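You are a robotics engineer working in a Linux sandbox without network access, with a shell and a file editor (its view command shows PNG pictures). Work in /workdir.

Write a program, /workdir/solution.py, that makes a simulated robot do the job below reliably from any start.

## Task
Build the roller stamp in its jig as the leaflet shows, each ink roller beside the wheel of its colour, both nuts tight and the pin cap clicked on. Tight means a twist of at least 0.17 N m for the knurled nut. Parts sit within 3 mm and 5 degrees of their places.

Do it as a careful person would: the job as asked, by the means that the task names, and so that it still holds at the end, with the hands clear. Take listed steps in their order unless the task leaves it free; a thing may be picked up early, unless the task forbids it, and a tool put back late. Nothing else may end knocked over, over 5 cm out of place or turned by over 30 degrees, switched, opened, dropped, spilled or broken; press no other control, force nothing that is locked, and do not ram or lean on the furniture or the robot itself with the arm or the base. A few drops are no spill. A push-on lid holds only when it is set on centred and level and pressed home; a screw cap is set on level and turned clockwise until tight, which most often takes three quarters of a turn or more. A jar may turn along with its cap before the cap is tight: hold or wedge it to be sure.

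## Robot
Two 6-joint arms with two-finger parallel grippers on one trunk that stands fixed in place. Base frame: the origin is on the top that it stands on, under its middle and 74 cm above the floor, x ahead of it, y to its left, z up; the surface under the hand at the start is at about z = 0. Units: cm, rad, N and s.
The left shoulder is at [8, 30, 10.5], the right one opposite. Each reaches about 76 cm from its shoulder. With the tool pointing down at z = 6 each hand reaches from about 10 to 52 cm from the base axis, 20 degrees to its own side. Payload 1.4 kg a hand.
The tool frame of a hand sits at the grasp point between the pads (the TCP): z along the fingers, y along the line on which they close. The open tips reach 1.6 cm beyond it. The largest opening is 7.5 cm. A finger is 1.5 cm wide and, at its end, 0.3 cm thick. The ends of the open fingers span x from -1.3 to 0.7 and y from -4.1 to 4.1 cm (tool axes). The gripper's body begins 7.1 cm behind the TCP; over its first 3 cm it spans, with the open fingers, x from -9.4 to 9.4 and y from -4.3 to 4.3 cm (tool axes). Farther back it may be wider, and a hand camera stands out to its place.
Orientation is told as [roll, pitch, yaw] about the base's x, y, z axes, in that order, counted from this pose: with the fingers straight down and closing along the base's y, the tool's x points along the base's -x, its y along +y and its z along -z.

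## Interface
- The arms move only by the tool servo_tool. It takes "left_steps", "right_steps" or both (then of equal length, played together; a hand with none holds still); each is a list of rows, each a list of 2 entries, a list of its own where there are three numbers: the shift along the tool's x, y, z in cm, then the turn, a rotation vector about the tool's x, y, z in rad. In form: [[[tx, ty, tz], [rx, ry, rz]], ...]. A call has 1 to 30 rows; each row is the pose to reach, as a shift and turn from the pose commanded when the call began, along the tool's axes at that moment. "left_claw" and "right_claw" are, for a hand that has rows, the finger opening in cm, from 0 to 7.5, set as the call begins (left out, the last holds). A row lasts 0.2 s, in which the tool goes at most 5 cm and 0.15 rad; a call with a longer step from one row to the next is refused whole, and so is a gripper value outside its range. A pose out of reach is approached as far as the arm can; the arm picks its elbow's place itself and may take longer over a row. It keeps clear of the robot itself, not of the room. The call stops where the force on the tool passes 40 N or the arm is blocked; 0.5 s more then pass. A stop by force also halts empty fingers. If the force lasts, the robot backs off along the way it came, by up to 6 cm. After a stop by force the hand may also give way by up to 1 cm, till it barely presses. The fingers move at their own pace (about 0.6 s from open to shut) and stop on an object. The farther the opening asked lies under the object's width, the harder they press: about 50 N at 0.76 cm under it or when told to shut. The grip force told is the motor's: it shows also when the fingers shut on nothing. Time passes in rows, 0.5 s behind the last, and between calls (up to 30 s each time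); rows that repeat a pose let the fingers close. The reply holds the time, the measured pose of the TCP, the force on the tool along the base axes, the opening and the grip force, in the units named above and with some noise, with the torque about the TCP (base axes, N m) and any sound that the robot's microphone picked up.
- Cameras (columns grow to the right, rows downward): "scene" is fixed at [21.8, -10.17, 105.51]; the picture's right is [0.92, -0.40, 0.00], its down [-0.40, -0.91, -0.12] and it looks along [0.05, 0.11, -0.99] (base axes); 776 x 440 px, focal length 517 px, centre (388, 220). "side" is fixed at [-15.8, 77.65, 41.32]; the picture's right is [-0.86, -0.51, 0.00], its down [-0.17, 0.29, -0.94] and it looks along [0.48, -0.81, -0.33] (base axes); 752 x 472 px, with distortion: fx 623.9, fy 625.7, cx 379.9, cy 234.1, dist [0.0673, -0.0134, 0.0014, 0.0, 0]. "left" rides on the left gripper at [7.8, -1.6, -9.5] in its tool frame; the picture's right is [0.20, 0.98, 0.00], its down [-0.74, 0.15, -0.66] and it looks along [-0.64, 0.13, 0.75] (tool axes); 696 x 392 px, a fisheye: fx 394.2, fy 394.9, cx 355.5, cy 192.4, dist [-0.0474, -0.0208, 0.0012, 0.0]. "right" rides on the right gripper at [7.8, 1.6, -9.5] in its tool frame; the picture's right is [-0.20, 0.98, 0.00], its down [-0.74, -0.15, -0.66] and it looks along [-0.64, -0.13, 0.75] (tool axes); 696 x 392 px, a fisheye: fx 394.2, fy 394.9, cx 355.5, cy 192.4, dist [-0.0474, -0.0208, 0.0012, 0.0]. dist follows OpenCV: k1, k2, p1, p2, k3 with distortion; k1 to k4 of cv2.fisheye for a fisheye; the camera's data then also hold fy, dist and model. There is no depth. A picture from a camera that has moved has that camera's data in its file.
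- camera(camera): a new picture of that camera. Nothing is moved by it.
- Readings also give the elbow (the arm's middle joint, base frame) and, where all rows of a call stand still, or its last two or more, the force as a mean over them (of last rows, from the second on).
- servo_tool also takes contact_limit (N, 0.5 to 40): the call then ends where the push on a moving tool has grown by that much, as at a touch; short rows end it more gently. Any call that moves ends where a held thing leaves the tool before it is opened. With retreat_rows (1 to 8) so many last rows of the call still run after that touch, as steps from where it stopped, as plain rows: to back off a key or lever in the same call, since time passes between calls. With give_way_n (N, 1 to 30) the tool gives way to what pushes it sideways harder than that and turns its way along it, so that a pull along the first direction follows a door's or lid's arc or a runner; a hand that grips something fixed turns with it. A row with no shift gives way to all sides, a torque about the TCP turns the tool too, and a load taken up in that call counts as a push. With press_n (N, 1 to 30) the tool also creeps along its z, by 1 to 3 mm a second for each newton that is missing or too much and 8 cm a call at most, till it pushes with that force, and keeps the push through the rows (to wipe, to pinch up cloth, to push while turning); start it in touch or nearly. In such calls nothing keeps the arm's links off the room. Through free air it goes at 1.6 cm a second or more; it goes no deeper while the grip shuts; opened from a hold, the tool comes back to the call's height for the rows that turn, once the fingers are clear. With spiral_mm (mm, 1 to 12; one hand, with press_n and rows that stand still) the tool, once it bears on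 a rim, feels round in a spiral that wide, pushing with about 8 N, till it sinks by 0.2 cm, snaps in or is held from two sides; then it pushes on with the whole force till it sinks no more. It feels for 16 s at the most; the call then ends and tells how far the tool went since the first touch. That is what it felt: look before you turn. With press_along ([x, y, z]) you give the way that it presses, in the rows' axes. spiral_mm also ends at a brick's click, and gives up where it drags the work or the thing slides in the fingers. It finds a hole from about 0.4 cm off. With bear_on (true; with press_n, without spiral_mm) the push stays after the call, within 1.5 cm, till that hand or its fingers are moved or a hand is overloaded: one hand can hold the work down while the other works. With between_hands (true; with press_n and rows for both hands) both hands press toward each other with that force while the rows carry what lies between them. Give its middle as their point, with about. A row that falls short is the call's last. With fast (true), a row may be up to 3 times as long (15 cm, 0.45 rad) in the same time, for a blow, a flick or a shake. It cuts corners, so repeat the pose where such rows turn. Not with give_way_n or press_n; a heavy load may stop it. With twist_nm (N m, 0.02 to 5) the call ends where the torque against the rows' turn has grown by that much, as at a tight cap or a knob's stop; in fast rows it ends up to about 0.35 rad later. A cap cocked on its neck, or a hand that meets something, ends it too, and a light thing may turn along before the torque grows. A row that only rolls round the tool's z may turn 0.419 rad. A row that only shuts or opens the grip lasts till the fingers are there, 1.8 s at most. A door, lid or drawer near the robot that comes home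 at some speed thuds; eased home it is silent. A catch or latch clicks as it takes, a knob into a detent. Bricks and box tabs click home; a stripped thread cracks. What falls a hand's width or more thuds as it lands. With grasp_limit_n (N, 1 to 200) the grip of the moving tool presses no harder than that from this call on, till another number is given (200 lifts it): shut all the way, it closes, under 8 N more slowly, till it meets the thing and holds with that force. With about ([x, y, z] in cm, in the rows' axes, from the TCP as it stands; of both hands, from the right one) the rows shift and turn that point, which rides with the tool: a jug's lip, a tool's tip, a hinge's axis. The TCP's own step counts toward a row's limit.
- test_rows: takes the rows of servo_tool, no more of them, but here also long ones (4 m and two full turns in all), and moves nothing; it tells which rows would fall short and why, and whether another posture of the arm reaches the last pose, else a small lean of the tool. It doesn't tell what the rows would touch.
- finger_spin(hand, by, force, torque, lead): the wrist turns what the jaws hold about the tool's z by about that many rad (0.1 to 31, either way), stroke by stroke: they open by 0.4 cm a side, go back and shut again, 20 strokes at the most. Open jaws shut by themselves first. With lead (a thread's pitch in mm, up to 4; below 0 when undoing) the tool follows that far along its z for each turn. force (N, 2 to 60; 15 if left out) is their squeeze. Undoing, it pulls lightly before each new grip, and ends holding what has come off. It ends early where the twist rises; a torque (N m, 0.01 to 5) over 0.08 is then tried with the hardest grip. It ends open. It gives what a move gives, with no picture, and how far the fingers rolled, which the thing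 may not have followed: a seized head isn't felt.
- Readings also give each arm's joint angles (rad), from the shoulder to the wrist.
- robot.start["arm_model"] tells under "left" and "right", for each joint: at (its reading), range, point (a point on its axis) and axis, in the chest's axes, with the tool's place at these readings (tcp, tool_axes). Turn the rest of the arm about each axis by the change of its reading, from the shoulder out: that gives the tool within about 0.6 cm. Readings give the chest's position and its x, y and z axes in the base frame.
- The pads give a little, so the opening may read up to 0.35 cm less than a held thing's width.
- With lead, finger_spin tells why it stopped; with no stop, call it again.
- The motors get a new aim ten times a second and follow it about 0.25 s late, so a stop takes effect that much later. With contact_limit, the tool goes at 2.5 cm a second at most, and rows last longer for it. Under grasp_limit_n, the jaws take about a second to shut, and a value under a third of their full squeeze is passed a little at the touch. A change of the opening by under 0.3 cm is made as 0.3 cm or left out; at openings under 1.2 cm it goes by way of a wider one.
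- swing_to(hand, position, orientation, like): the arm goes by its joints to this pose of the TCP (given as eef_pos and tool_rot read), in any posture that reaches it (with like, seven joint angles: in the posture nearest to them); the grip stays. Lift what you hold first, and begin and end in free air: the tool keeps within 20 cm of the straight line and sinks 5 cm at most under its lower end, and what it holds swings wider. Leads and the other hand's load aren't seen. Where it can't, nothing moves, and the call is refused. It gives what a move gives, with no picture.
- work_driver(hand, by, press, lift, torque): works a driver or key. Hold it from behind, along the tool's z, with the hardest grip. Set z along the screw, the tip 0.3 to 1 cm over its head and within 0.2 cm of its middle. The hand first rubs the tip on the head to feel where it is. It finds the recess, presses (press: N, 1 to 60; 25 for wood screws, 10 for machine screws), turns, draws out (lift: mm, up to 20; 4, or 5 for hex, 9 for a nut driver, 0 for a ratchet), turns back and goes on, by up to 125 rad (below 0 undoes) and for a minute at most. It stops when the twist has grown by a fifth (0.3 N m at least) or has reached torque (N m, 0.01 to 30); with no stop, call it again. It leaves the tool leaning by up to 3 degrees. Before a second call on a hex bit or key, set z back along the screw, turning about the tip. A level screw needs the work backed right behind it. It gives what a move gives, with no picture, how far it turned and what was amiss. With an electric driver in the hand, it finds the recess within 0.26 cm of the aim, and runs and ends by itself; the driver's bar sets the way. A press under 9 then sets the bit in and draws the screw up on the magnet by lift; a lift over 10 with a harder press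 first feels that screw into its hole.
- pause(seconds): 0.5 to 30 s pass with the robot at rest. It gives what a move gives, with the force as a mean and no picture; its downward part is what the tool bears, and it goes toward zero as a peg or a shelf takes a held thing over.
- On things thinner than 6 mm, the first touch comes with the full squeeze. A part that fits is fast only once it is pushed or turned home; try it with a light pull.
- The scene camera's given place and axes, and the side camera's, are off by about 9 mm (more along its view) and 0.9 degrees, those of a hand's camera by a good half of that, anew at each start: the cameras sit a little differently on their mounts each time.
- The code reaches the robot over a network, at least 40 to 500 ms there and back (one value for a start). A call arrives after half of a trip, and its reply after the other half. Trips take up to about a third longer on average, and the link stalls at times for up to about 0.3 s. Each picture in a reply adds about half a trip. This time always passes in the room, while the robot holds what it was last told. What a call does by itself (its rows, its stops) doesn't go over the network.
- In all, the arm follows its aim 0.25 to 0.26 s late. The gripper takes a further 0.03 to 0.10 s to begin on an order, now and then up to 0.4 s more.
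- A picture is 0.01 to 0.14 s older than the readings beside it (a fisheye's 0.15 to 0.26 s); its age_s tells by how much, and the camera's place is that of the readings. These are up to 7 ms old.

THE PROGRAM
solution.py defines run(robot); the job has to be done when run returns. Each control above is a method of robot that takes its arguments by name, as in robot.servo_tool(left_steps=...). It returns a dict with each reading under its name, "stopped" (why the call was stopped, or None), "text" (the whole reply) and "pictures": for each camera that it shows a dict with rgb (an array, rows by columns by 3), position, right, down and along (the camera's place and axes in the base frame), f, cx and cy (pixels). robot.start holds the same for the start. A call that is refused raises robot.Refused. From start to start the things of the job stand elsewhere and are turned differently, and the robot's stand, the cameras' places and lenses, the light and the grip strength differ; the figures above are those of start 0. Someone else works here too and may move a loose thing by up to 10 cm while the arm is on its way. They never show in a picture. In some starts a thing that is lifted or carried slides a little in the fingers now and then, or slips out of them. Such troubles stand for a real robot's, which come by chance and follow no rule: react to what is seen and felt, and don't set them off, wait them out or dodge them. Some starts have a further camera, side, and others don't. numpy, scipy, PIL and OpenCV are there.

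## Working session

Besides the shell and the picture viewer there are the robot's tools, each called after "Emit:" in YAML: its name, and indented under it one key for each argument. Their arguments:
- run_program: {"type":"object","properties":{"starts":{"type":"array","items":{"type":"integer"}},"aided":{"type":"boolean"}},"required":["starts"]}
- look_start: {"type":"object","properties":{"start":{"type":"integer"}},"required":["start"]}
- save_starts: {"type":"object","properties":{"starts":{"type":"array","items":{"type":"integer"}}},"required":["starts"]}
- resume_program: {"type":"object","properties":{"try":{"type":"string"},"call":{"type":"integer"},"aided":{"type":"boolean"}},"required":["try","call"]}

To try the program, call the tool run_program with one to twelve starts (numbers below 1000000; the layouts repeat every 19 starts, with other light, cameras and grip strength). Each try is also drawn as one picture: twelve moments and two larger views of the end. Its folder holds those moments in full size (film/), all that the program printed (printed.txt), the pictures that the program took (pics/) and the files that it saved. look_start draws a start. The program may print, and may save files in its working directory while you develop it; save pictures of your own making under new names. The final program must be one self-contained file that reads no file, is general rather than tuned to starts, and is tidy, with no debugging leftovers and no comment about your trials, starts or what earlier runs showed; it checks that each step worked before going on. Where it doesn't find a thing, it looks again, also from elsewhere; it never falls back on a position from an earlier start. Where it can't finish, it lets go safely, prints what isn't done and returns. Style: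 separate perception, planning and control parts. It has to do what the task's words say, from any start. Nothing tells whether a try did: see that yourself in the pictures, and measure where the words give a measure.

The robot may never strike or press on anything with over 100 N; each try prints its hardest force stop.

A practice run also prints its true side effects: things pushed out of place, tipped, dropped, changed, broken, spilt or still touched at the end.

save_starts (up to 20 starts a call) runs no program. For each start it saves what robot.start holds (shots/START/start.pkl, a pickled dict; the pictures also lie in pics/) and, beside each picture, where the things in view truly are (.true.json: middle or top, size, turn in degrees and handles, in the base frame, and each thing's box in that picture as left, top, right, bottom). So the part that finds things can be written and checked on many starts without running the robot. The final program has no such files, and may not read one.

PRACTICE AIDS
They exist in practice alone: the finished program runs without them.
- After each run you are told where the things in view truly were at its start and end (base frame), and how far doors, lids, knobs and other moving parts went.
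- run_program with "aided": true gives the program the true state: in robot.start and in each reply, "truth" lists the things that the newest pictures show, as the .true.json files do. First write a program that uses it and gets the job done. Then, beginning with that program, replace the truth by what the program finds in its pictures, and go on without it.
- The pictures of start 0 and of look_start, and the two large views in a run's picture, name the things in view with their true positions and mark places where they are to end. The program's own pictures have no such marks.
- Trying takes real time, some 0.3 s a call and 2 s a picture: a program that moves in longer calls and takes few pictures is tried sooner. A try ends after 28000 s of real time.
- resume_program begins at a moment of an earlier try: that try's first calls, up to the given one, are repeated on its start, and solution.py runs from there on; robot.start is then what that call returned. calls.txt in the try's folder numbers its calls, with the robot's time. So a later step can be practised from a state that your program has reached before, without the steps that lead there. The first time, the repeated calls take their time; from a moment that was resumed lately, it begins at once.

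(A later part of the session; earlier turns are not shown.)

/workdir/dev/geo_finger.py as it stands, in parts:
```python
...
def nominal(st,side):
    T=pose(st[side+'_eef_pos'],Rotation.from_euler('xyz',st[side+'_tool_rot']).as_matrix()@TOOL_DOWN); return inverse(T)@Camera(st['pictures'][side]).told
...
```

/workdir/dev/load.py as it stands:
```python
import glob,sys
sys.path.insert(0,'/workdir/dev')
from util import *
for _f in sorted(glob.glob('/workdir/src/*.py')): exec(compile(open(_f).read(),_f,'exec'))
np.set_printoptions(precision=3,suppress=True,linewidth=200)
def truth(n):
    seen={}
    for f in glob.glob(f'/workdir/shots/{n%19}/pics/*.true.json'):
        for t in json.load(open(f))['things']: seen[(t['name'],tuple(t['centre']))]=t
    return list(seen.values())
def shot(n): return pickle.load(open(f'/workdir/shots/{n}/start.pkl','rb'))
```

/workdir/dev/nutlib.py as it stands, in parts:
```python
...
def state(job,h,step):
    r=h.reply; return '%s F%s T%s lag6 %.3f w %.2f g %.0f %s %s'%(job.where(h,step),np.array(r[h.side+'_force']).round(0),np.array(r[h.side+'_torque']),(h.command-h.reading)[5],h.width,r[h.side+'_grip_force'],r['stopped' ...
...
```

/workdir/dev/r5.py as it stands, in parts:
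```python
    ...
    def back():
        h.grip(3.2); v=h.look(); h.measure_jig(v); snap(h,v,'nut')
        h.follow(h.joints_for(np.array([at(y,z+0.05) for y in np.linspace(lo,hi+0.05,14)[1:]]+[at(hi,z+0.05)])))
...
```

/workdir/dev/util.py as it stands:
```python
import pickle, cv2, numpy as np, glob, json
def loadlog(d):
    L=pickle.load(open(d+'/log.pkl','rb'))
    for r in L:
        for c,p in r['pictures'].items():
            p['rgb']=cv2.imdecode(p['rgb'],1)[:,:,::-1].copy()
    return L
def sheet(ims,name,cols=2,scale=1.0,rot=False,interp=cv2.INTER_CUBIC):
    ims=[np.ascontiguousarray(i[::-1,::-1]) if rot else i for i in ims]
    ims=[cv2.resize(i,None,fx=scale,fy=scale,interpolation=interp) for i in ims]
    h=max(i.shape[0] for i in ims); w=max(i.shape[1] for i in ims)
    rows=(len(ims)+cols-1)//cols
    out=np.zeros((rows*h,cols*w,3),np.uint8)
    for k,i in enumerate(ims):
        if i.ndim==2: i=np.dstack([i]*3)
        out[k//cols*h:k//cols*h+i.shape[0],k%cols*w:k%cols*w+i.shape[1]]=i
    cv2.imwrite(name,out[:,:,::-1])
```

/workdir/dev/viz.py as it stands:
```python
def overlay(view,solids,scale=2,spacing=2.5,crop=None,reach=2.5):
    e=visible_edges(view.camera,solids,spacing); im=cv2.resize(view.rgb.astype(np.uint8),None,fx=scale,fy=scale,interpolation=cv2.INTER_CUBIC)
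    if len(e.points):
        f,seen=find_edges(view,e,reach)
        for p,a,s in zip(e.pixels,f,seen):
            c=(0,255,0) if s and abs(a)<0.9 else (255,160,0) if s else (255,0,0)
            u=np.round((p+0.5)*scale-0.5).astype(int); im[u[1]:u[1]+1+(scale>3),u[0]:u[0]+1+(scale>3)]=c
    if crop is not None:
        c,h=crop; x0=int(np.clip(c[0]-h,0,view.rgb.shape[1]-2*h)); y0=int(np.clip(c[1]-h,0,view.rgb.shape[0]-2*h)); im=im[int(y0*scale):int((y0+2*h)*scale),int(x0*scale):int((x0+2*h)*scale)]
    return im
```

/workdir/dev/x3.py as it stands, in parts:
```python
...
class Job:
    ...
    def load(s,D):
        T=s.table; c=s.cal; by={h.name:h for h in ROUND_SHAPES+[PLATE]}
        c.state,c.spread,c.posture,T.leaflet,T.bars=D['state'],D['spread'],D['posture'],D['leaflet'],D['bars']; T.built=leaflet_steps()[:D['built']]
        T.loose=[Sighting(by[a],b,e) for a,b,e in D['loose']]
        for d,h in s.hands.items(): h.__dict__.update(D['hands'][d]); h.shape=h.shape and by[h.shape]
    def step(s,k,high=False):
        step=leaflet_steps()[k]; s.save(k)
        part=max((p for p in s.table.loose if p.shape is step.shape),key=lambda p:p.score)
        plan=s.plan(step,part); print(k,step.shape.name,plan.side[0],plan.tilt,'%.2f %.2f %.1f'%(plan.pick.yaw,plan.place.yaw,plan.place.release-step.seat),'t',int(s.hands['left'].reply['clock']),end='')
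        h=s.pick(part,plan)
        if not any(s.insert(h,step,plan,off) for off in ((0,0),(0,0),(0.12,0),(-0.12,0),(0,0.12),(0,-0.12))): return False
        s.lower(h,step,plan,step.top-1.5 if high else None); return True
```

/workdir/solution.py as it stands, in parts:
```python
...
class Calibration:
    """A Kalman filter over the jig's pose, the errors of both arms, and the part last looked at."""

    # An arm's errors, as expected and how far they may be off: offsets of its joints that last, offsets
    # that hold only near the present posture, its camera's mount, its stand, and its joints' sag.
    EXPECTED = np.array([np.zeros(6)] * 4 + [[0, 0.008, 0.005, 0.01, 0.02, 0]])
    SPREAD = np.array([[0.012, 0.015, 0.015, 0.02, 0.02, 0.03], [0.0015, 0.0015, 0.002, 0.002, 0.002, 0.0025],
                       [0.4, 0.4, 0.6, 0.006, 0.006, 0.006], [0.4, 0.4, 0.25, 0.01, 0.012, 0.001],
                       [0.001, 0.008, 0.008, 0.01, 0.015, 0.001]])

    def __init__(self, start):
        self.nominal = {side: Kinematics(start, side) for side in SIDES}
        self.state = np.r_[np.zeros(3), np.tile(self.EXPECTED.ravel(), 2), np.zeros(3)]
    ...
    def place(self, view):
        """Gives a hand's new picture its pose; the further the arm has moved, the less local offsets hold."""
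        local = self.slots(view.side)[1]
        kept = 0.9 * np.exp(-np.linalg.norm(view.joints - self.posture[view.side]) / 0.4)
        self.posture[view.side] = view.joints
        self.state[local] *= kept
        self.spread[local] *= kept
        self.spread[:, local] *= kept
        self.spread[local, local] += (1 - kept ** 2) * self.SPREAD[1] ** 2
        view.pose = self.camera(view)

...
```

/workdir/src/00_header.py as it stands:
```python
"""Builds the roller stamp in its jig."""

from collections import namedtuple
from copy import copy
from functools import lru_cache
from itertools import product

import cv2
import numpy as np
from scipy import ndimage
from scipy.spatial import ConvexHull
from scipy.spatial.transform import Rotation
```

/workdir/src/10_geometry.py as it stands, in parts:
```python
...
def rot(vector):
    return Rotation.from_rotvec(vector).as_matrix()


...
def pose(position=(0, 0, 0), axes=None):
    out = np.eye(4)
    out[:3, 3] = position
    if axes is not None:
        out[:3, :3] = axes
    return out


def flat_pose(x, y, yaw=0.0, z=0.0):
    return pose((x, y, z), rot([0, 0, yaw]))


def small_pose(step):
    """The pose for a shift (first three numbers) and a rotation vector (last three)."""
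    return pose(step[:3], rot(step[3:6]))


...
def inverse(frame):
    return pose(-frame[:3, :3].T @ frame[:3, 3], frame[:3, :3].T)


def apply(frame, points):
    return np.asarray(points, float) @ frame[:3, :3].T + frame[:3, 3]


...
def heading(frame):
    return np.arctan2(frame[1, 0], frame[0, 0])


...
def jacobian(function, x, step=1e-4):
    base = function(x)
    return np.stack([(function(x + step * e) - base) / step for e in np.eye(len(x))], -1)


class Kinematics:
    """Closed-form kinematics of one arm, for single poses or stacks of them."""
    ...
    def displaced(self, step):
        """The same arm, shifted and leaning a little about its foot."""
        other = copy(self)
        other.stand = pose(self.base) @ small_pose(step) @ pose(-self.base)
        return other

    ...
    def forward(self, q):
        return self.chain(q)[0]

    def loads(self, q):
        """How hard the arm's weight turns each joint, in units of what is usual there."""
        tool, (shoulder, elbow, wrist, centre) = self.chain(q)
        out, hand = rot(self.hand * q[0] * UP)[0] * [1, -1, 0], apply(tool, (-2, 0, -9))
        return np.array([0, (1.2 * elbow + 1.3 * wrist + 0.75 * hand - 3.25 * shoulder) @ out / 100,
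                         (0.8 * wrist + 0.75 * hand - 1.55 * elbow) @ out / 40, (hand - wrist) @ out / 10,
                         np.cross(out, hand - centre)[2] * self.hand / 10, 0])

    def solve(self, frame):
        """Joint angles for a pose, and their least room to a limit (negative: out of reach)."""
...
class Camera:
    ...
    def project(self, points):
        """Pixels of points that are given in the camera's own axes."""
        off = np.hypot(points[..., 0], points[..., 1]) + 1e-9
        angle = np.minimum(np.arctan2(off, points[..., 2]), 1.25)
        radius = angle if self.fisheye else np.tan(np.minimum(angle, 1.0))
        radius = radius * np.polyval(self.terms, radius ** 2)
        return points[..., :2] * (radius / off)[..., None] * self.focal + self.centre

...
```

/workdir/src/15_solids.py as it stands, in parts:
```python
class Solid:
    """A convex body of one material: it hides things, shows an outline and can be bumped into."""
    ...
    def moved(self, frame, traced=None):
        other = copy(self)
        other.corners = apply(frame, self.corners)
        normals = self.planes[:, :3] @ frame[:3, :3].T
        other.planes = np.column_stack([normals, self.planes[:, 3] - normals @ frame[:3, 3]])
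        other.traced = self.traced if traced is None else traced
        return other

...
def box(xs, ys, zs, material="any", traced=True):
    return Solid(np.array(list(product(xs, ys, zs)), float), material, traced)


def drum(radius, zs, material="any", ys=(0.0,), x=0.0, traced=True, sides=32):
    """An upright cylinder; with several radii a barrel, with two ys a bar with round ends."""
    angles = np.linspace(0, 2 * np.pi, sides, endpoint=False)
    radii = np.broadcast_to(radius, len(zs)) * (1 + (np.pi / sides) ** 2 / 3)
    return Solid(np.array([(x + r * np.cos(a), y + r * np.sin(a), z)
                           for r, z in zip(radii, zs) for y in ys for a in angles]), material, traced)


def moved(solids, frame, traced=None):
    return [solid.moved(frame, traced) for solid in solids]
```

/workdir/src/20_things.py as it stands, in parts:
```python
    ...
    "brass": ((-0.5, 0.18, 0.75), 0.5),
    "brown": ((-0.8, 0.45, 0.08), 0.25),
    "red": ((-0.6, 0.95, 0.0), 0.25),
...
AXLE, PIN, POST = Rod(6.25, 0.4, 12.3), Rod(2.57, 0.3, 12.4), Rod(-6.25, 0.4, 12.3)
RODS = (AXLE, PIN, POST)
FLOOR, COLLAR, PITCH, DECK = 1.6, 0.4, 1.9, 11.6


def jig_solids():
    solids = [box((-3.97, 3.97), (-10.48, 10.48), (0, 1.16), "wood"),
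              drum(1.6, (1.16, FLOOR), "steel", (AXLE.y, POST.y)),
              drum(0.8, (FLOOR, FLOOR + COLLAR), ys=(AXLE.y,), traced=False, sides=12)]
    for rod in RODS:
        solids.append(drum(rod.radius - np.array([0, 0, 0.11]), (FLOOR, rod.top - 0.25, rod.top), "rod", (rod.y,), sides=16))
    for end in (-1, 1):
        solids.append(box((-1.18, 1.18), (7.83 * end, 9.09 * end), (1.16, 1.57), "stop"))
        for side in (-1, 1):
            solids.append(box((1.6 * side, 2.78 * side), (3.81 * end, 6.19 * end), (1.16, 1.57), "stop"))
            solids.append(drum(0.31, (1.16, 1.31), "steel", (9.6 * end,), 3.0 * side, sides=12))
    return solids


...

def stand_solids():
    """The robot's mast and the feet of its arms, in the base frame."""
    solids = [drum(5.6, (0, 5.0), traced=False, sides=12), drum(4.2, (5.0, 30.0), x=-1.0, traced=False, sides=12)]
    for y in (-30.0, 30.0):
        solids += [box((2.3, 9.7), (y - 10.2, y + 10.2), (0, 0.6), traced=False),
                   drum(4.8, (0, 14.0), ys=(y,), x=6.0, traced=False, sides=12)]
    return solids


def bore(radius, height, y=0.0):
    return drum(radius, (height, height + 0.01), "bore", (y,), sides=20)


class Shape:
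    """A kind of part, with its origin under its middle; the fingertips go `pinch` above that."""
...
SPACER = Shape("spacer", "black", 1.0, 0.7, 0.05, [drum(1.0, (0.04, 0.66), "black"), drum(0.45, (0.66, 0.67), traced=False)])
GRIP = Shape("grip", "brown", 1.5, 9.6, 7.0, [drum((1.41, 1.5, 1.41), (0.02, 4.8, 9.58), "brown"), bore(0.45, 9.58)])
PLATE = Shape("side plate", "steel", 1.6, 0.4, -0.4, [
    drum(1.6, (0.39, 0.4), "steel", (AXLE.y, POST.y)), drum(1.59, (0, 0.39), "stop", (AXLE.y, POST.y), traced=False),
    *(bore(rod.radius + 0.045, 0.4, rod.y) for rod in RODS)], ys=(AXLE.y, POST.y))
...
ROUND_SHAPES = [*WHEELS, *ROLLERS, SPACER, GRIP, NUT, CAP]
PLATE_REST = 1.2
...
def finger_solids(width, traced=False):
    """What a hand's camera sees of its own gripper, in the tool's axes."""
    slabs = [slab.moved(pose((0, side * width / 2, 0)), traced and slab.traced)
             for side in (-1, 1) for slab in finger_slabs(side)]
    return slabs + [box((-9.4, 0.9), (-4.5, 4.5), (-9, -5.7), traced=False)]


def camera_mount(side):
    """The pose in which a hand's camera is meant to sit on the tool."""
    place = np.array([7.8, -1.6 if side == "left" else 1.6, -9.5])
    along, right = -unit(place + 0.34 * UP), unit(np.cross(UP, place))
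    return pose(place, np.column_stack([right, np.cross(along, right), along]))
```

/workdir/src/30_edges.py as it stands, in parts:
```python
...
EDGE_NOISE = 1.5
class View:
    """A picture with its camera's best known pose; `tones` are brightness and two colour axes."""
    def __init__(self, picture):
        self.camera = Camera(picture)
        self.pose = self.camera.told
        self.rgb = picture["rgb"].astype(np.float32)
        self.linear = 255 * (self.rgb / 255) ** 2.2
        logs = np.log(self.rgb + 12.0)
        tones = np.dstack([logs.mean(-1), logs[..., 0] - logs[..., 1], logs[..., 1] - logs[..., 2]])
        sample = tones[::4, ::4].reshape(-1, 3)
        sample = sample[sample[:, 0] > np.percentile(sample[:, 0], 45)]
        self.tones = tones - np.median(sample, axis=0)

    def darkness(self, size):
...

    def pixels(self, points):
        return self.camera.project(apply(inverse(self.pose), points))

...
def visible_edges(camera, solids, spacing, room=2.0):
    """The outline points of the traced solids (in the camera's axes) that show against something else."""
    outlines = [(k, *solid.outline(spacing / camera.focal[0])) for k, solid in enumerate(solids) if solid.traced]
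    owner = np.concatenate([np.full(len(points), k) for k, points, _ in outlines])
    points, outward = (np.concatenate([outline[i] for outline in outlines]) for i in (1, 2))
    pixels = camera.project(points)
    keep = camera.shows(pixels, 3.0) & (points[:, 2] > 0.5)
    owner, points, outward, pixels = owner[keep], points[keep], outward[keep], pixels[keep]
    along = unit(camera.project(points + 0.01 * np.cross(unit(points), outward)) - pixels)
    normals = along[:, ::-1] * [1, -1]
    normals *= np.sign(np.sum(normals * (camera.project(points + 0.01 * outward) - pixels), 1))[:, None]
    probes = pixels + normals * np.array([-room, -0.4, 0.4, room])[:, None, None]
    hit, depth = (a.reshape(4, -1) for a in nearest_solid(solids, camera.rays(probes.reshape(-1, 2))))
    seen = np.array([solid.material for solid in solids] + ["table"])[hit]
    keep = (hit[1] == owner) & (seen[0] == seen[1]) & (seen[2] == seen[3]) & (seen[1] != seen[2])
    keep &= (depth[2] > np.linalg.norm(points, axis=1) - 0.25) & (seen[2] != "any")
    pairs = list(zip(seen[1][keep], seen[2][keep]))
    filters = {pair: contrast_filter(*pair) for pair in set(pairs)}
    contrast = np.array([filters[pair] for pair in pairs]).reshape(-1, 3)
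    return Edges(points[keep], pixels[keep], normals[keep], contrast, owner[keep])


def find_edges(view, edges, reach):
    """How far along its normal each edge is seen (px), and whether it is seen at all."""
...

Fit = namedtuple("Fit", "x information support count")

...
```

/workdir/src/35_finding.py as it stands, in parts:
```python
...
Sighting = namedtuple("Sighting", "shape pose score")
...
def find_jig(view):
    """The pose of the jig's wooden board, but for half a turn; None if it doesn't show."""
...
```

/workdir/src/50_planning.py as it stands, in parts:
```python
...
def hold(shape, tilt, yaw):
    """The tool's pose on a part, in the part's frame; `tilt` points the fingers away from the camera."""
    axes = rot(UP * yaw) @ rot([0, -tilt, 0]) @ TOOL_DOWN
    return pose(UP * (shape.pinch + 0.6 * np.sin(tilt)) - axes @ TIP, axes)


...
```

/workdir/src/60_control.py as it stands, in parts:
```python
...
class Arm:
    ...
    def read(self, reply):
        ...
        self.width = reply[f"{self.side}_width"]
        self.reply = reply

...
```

View /tmp/a.png

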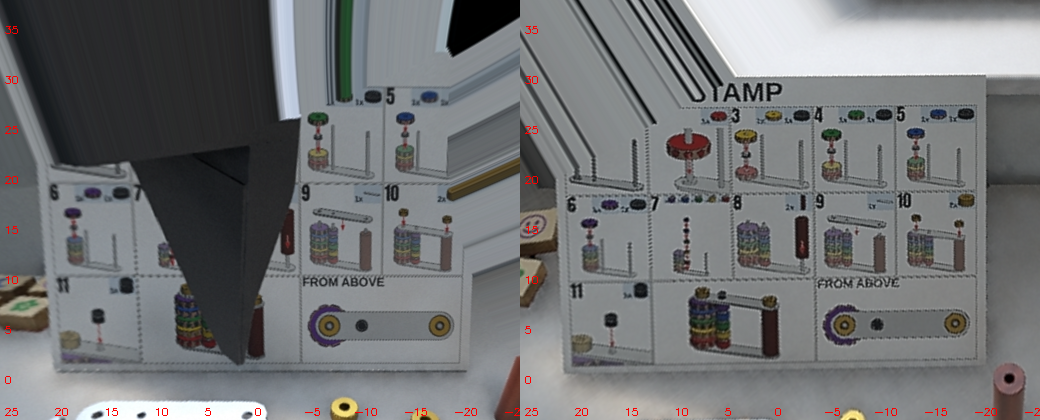

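```bash
cd /workdir && cp -r src dev/src_old && python3 - <<'E'
s=open('src/30_edges.py').read()
s=s.replace('''    def pixels(self, points):''','''    @cached_property
    def slants(self):
        """For eight directions, how clearly each pixel lies on an edge that runs across it."""
        tones = cv2.GaussianBlur(self.tones, (0, 0), 0.9) * np.float32([1.0, 1.3, 1.3])
        dx, dy = (cv2.Sobel(tones, -1, k, 1 - k, scale=1 / 8) for k in (1, 0))
        steep = [np.linalg.norm(dx * np.cos(a) + dy * np.sin(a), axis=2) for a in np.arange(8, dtype=np.float32) * np.pi / 8]
        clear = np.maximum(steep - 1.5 * np.roll(steep, 4, axis=0) - 0.006, 0)
        return clear / (clear + 0.025)

    def slants_within(self, reach):
        """The same for edges up to `reach` px away, less what clutter gives in every direction."""
        if reach not in self.spread_slants:
            disc = cv2.getStructuringElement(cv2.MORPH_ELLIPSE, (2 * reach - 1,) * 2)
            maps = np.array([cv2.GaussianBlur(cv2.dilate(slant, disc), (0, 0), reach / 2) for slant in self.slants])
            self.spread_slants[reach] = np.pad(maps - 0.7 * maps.mean(0), ((0, 0), (1, 1), (1, 1)))
        return self.spread_slants[reach]

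    def pixels(self, points):''')
s=s.replace('''        self.tones = tones - np.median(sample, axis=0)
''','''        self.tones = tones - np.median(usual, axis=0)
        self.spread_slants = {}
''').replace('''        sample = tones[::4, ::4].reshape(-1, 3)
        sample = sample[sample[:, 0] > np.percentile(sample[:, 0], 45)]
''','''        usual = tones[::4, ::4].reshape(-1, 3)
        usual = usual[usual[:, 0] > np.percentile(usual[:, 0], 45)]
''')
s=s[:s.index('Fit = namedtuple')]+'''def search_edges(view, trace, size):
    """The x, of `size` standard normal numbers, that lays an outline best on the picture's edges.

    trace(x) gives the normals of the outline near x, and its pixels as a function of x.
    """
    random = np.random.default_rng(0)
    swarm, best = 1.2 * random.normal(size=(min(6000, 30 * 4 ** size), size)), np.zeros(size)
    for reach in (7, 4, 2):
        normals, pixels_at = trace(best)
        if len(normals) < 8:
            break
        keep = np.unique(np.linspace(0, len(normals) - 1, 220).astype(int))
        slope = jacobian(pixels_at, best)[keep]
        origin = pixels_at(best)[keep] - slope @ best + 1.5
        slant = np.round(np.arctan2(*normals[keep].T[::-1]) * 8 / np.pi).astype(int) % 8
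        stiffness = np.eye(size) + np.einsum("nki,nkj->ij", slope, slope) / len(keep) / reach ** 2
        for scatter in (0.7, 0.4, 0.2):
            pixels = origin + (swarm @ slope.reshape(-1, size).T).reshape(len(swarm), -1, 2)
            column, row = np.moveaxis(np.clip(pixels, 0, view.camera.size + 1).astype(int), -1, 0)
            scores = 100 * view.slants_within(reach)[slant, row, column].mean(1) - np.sum(swarm ** 2, 1) / 2
            leaders = swarm[np.argsort(-scores)[:len(swarm) // 40 + 10]]
            steps = random.normal(size=(min(len(swarm), 1500), size)) @ np.linalg.inv(np.linalg.cholesky(stiffness))
            best, swarm = leaders[0], np.vstack([leaders, leaders[random.integers(len(leaders), size=len(steps))] + scatter * steps])
    return best


Fit = namedtuple("Fit", "x information support count")


def fit_outline(view, bodies, placing, size, fixed=()):
    """Finds the x, of `size` standard normal numbers, for which some bodies match the picture.

    Each body is a list of solids, and placing(x) gives their poses in the camera's axes; `fixed`
    solids are in these axes already. `support` is the matched share of `count` outline points.
    """
    body_of = np.repeat(np.arange(len(bodies)), [len(body) for body in bodies])

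    def outline(x, spacing):
        frames = placing(x)
        solids = [solid for body, frame in zip(bodies, frames) for solid in moved(body, frame)]
        edges = visible_edges(view.camera, solids + list(fixed), spacing)

        def pixels_at(other):
            shifts = (np.array(placing(other)) @ np.linalg.inv(frames))[body_of[edges.owner]]
            return view.camera.project(np.einsum("nij,nj->ni", shifts[:, :3, :3], edges.points) + shifts[:, :3, 3])

        return edges, pixels_at

    def trace(x):
        edges, pixels_at = outline(x, 4.0)
        return edges.normals, pixels_at

    x = search_edges(view, trace, size)
    for reach in (4.0, 2.5, 2.0):
        edges, pixels_at = outline(x, 2.5)
        if len(edges.points) < 8:
            return Fit(x, np.zeros((size, size)), 0.0, 0)
        found, seen = find_edges(view, edges, reach)
        slope, start = np.einsum("nk,nki->ni", edges.normals, jacobian(pixels_at, x)), x
        for scale in np.geomspace(reach, max(0.35, reach / 5), 5):
            miss = slope @ (x - start) - found
            weights = seen / (1 + (miss / scale) ** 2) ** 2 / EDGE_NOISE ** 2
            information = slope.T @ (slope * weights[:, None])
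            x = x - np.linalg.solve(information + np.eye(size), slope.T @ (weights * miss) + x)
    return Fit(x, information, float(np.mean(seen & (np.abs(slope @ (x - start) - found) < 0.9))), len(found))
'''
s=s.replace('''    outlines = [(k, *solid.outline(spacing / camera.focal[0])) for k, solid in enumerate(solids) if solid.traced]
''','''    outlines = [(k, *solid.outline(spacing / camera.focal[0])) for k, solid in enumerate(solids) if solid.traced]
''')
open('src/30_edges.py','w').write(s)

s=open('src/00_header.py').read().replace("from functools import lru_cache","from functools import cached_property, lru_cache")
open('src/00_header.py','w').write(s)

s=open('src/20_things.py').read()
a=s.index("def jig_solids"); b=s.index("def stand_solids")
s=s[:a]+'''def board_solids():
    """The jig: a board with six stops, between which the stamp's frame has a little play."""
    solids = [box((-3.97, 3.97), (-10.48, 10.48), (0, 1.16), "wood")]
    for end in (-1, 1):
        solids.append(box((-1.18, 1.18), (7.83 * end, 9.09 * end), (1.16, 1.57), "stop"))
        for side in (-1, 1):
            solids.append(box((1.6 * side, 2.78 * side), (3.81 * end, 6.19 * end), (1.16, 1.57), "stop"))
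            solids.append(drum(0.31, (1.16, 1.31), "steel", (9.6 * end,), 3.0 * side, sides=12))
    return solids


def frame_solids():
    rods = [drum(rod.radius - np.array([0, 0, 0.11]), (FLOOR, rod.top - 0.25, rod.top), "rod", (rod.y,), sides=16)
            for rod in RODS]
    return rods + [drum(1.6, (1.16, FLOOR), "steel", (AXLE.y, POST.y)),
                   drum(0.8, (FLOOR, FLOOR + COLLAR), ys=(AXLE.y,), traced=False, sides=12)]


# The leaflet's origin is on the table under the middle of its lower edge; its sheet leans back.
SHEET = pose(axes=rot([0, 0.59, 0]))


def leaflet_solid():
    """The leaflet with the room under it."""
    sheet = apply(SHEET, list(product([-0.15], (-21.3, 21.3), (0.0, 32.2))))
    return Solid(np.vstack([sheet, sheet * [1, 1, 0] + [2.0, 0, 0]]), traced=False)


def leaflet_lines():
    """Points on the lines that frame the leaflet's lower panels, and the way that each line runs."""
    rows = [(0, y, z, 0, 1, 0) for z in (1.6, 10.3, 19.0) for y in np.arange(-20, 20.1, 1.0)]
    columns = [(0, 8.08 * k, z, 0, 0, 1) for k in np.arange(-2.5, 3) for z in np.arange(2, 19, 0.8)
               if z > 10.3 or k not in (-1.5, 0.5)]
    lines = np.array(rows + columns, float)
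    return apply(SHEET, lines[:, :3]), apply(SHEET, lines[:, 3:])


'''+s[b:]
s=s.replace("1.6, 0.4, 1.9, 11.6","1.6, 0.35, 1.9, 11.6")
s=s.replace('''GRIP = Shape("grip", "brown", 1.5, 9.6, 7.0, [drum((1.41, 1.5, 1.41), (0.02, 4.8, 9.58), "brown"), bore(0.45, 9.58)])''',
'''GRIP = Shape("grip", "brown", 1.5, 9.6, 4.0, [
    drum((1.41, 1.5, 1.41), (0.02, 4.8, 9.57), "brown"), drum(1.4, (9.57, 9.58), "gloss"), bore(0.45, 9.58)])''')
s=s.replace('''    "brown": (''','''    "gloss": ((-0.3, 0.15, 0.0), 0.6),
    "brown": (''')
open('src/20_things.py','w').write(s)
E
cat > src/40_calibration.py <<'E'
# ======================================================================================
# Perception: where the jig, the hands and their cameras truly are
# ======================================================================================

SIDES = ("left", "right")


class Calibration:
    """A Kalman filter over the jig, the frame in it, the part last looked at, and the errors of both arms."""

    JIG, FRAME, PART, SHAKE = np.split(np.arange(15), [3, 6, 9])
    FRAME_PLAY = np.array([0.04, 0.04, 0.005])

    # An arm's errors, as expected and how far they may be off: offsets of its joints that last, offsets
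    # that hold only near the present posture, its camera's mount, its stand, and its joints' sag.
    EXPECTED = np.array([np.zeros(6)] * 4 + [[0, 0.008, 0.005, 0.01, 0.02, 0]])
    SPREAD = np.array([[0.012, 0.015, 0.015, 0.02, 0.02, 0.03], [0.0015, 0.0015, 0.002, 0.002, 0.002, 0.0025],
                       [0.4, 0.4, 0.6, 0.006, 0.006, 0.006], [0.4, 0.4, 0.25, 0.01, 0.012, 0.001],
                       [0.001, 0.008, 0.008, 0.01, 0.015, 0.001]])

    def __init__(self, start):
        self.nominal = {side: Kinematics(start, side) for side in SIDES}
        self.state = np.r_[np.zeros(15), np.tile(self.EXPECTED.ravel(), 2)]
        self.spread = np.diag(np.r_[np.zeros(15), np.tile(self.SPREAD.ravel(), 2)] ** 2)
        self.posture = {side: np.zeros(6) for side in SIDES}

    @staticmethod
    def slots(side):
        return 15 + 30 * SIDES.index(side) + np.arange(30).reshape(5, 6)

    def restart(self, slots, values, deviations):
        self.state[slots] = values
        self.spread[slots], self.spread[:, slots] = 0.0, 0.0
        self.spread[slots, slots] = np.square(deviations)

    def expect_jig(self, rough):
        self.restart(self.JIG, (*rough[:2, 3], heading(rough)), (1.3, 1.3, 0.03))
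        self.restart(self.FRAME, 0.0, self.FRAME_PLAY)

    def expect_frame_moved(self):
        self.spread[self.FRAME, self.FRAME] += self.FRAME_PLAY ** 2

    def flat(self, slots, state=None, z=0.0):
        return flat_pose(*(self.state if state is None else state)[slots], z)

    def jig(self, state=None):
        return self.flat(self.JIG, state)

    def frame(self, state=None):
        return self.jig(state) @ self.flat(self.FRAME, state)

    def errors(self, side, state):
        return (self.state if state is None else state)[self.slots(side)]

    def kinematics(self, side, state=None):
        return self.nominal[side].displaced(self.errors(side, state)[3])

    def offsets(self, side, joints, state=None):
        lasting, local, _, _, sag = self.errors(side, state)
        return lasting + local + sag * self.nominal[side].loads(joints)

    def mount(self, side, state=None):
        return camera_mount(side) @ small_pose(self.errors(side, state)[2])

    def camera(self, view, state=None):
        joints = view.joints + self.offsets(view.side, view.joints, state)
        return self.kinematics(view.side, state).forward(joints) @ self.mount(view.side, state)

    def place(self, view):
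        """Gives a hand's new picture its pose; the further the arm has moved, the less local offsets hold."""
        local = self.slots(view.side)[1]
        kept = 0.9 * np.exp(-np.linalg.norm(view.joints - self.posture[view.side]) / 0.4)
        self.posture[view.side] = view.joints
        self.state[local] *= kept
        self.spread[local] *= kept
        self.spread[:, local] *= kept
        self.spread[local, local] += (1 - kept ** 2) * self.SPREAD[1] ** 2
        view.pose = self.camera(view)

    def match(self, view, bodies, frames_at, fixed):
        """Fits bodies to a picture, given their poses in the camera's axes as a function of the state.

        Returns the fit, and the matrix that turns its numbers into changes of the state.
        """
        self.restart(self.SHAKE, 0.0, [0.01] * 3 + [0.0007] * 3)

        def placing(state):
            return small_pose(state[self.SHAKE]) @ np.array(frames_at(state))

        values, vectors = np.linalg.eigh(self.spread)
        root = vectors * np.sqrt(np.maximum(values, 0))
        slope = jacobian(lambda state: placing(state)[:, :3].ravel(), self.state, 1e-6)
        _, sizes, ways = np.linalg.svd(slope @ root, full_matrices=False)
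        gain = root @ ways[sizes > 1e-4].T
        return fit_outline(view, bodies, lambda x: placing(self.state + gain @ x), gain.shape[1], fixed), gain

    def learn(self, view, fit, gain, least):
        """Takes a fit into the state if it is well supported and not too far from what was expected."""
        self.last = fit
        if fit.support < least or fit.x @ fit.x > 50:
            return False
        known = np.eye(len(fit.x)) - np.linalg.inv(np.eye(len(fit.x)) + fit.information)
        self.state, self.spread = self.state + gain @ fit.x, self.spread - gain @ known @ gain.T
        view.pose = self.camera(view)
        return True

    def learn_mount(self, view):
        fingers = finger_solids(view.width, True)
        return self.learn(view, *self.match(view, [fingers], lambda state: [inverse(self.mount(view.side, state))], ()), 0.75)

    def learn_jig(self, view, board, stamp, fixed, least):
        def frames_at(state):
            return inverse(self.camera(view, state)) @ np.array([self.jig(state), self.frame(state)])

        return self.learn(view, *self.match(view, [board, stamp], frames_at, fixed), least)

    def learn_part(self, view, part, fixed):
        """The exact pose of a part that is expected roughly; None if its outline isn't there."""
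        height = part.pose[2, 3]
        self.restart(self.PART, (*part.pose[:2, 3], heading(part.pose)), (0.6, 0.6, 0.04 * (part.shape is PLATE)))

        def frames_at(state):
            return [inverse(self.camera(view, state)) @ self.flat(self.PART, state, height)]

        found = self.learn(view, *self.match(view, [part.shape.solids], frames_at, fixed), 0.55)
        return self.flat(self.PART, z=height) if found else None
E
cat > src/45_table.py <<'E'
class Table:
    """What is known to stand where: the jig with the steps built so far, the leaflet, the loose parts."""

    BOARD, FRAME, STAND, LEAFLET = board_solids(), frame_solids(), stand_solids(), leaflet_solid()
    BARS = box((-1.7, 1.7), (-5.0, 5.0), (0, PLATE_REST), traced=False)

    def __init__(self, calibration):
        self.calibration = calibration
        self.leaflet = self.bars = None
        self.loose, self.built = [], []

    def stamp(self):
        """The frame and what is built on it, in its own axes."""
        return self.FRAME + [solid for step in self.built for solid in moved(step.shape.solids, pose((0, step.y, step.seat)))]

    def fixtures(self):
        placed = ((self.LEAFLET, self.leaflet), (self.BARS, self.bars))
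        return self.STAND + [solid.moved(frame) for solid, frame in placed if frame is not None]

    def hulls(self, without=None):
        return [part.shape.hull.moved(part.pose) for part in self.loose if part is not without]

    def structures(self):
        """All but the loose parts, as it looks."""
        return (moved(self.BOARD, self.calibration.jig(), False) + moved(self.stamp(), self.calibration.frame(), False)
                + self.fixtures())

    def obstacles(self, without=None):
        built = [step.shape.hull.moved(pose((0, step.y, step.seat))) for step in self.built]
        return moved(self.BOARD + self.FRAME + built, self.calibration.frame()) + self.fixtures() + self.hulls(without)
E
cat > dev/test_cal.py <<'E'
exec(open('/workdir/dev/load.py').read()); exec(open('/workdir/dev/viz.py').read()); import time
def oldrun(d):
    d=sorted(glob.glob(f'/workdir/runs/{d}*'))[0]; L,N=pickle.load(open(d+'/log.pkl','rb')); return d,L,N
def picture(d,L,call):
    P=L[call][2]['pictures']; cam=list(P)[0]; p=dict(P[cam]); k=sum(l[0]=='camera' for l in L[:call]); f=[x for x in sorted(glob.glob(d+'/pics/*.png'),key=lambda x:int(x.split('/')[-1].split('_')[0])) if '/000_' not in x][k]; p['rgb']=cv2.imread(f)[:,:,::-1].copy(); return p
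BY={h.name:h for h in ROUND_SHAPES+[PLATE]}
ims=[]
for run in sys.argv[1:]:
    d,L,N=oldrun(run); cal=Calibration(L[0][2]); T=Table(cal); sv=View(picture(d,L,7)); j=find_jig(sv); cal.expect_jig(j); print(run,end=' ')
    ns=[n for n in N if n['tag']=='jig']; T.loose=[Sighting(BY[a],b,1) for a,b in ns[-1]['loose']]; T.leaflet=flat_pose(j[0,3]+16,j[1,3])
    for n in ns:
        v=View(picture(d,L,n['call'])); v.side,v.width,v.joints=n['side'],n['width'],n['joints']; cal.place(v); t0=time.time()
        a=cal.learn_mount(v); f=cal.last; t1=time.time()
        fixed=moved(finger_solids(v.width),inverse(cal.mount(v.side)))+moved(T.fixtures()+T.hulls(),inverse(v.pose))
        b=cal.learn_jig(v,T.BOARD,T.stamp(),fixed,0.6); g=cal.last
        print('%d %.2f %.0f/%d %.2f %.0f'%(a,f.support,f.x@f.x,b,g.support,g.x@g.x),end=' | ')
        ims.append(overlay(v,moved(finger_solids(v.width,True),inverse(cal.mount(v.side)))+moved(T.BOARD,inverse(v.pose)@cal.jig())+moved(T.stamp(),inverse(v.pose)@cal.frame()),1))
    print('%.1f %.1f'%(t1-t0,time.time()-t1),cal.state[:6])
sheet(ims[:8],'/tmp/a.png',2)
E
python3 dev/test_cal.py 010_start1 010_start0 010_start2 010_start15
```

```text
010_start1 1 0.85 1/1 0.69 10 | 1 0.86 0/1 0.66 7 | 0 0.75 0/1 0.92 2 | 1 0.84 0/1 0.65 1 | 1 0.88 3/1 0.80 6 | 1 0.94 0/1 0.95 2 | 1 0.87 0/1 0.71 1 | 1 0.82 0/1 0.85 0 | 0.2 0.2 [33.685  3.386  0.01   0.019  0.002 -0.   ]
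010_start0 1 0.83 1/1 0.81 7 | 1 0.94 0/1 0.73 4 | 1 0.89 0/1 0.93 3 | 1 0.89 0/1 0.83 0 | 1 0.88 3/1 0.74 17 | 1 0.96 0/1 0.94 3 | 1 0.86 0/1 0.68 2 | 1 0.90 0/1 0.73 1 | 0.2 0.2 [33.562  2.661 -0.006 -0.005 -0.001 -0.   ]
010_start2 1 0.79 7/1 0.84 4 | 1 0.90 0/1 0.74 2 | 1 0.89 0/1 0.92 1 | 0 0.69 0/1 0.84 1 | 1 0.79 3/1 0.86 5 | 1 0.92 0/1 0.91 2 | 1 0.85 0/1 0.80 2 | 1 0.82 0/1 0.81 2 | 0.2 0.2 [33.241  2.899 -0.004 -0.006 -0.003 -0.   ]
010_start15 1 0.87 3/1 0.86 4 | 1 0.96 0/1 0.86 1 | 1 0.94 0/1 0.93 2 | 1 0.82 0/1 0.86 1 | 1 0.92 3/1 0.89 1 | 1 0.96 0/1 0.96 1 | 1 0.96 0/1 0.84 3 | 1 0.80 0/1 0.87 0 | 0.2 0.2 [33.443  3.14   0.004  0.001 -0.008 -0.   ]
```

```bash
cd /workdir && python3 -c "
import cv2
a=cv2.imread('/tmp/a.png'); cv2.imwrite('/tmp/a.png',a[:784])"
```

```text
(no output)
```

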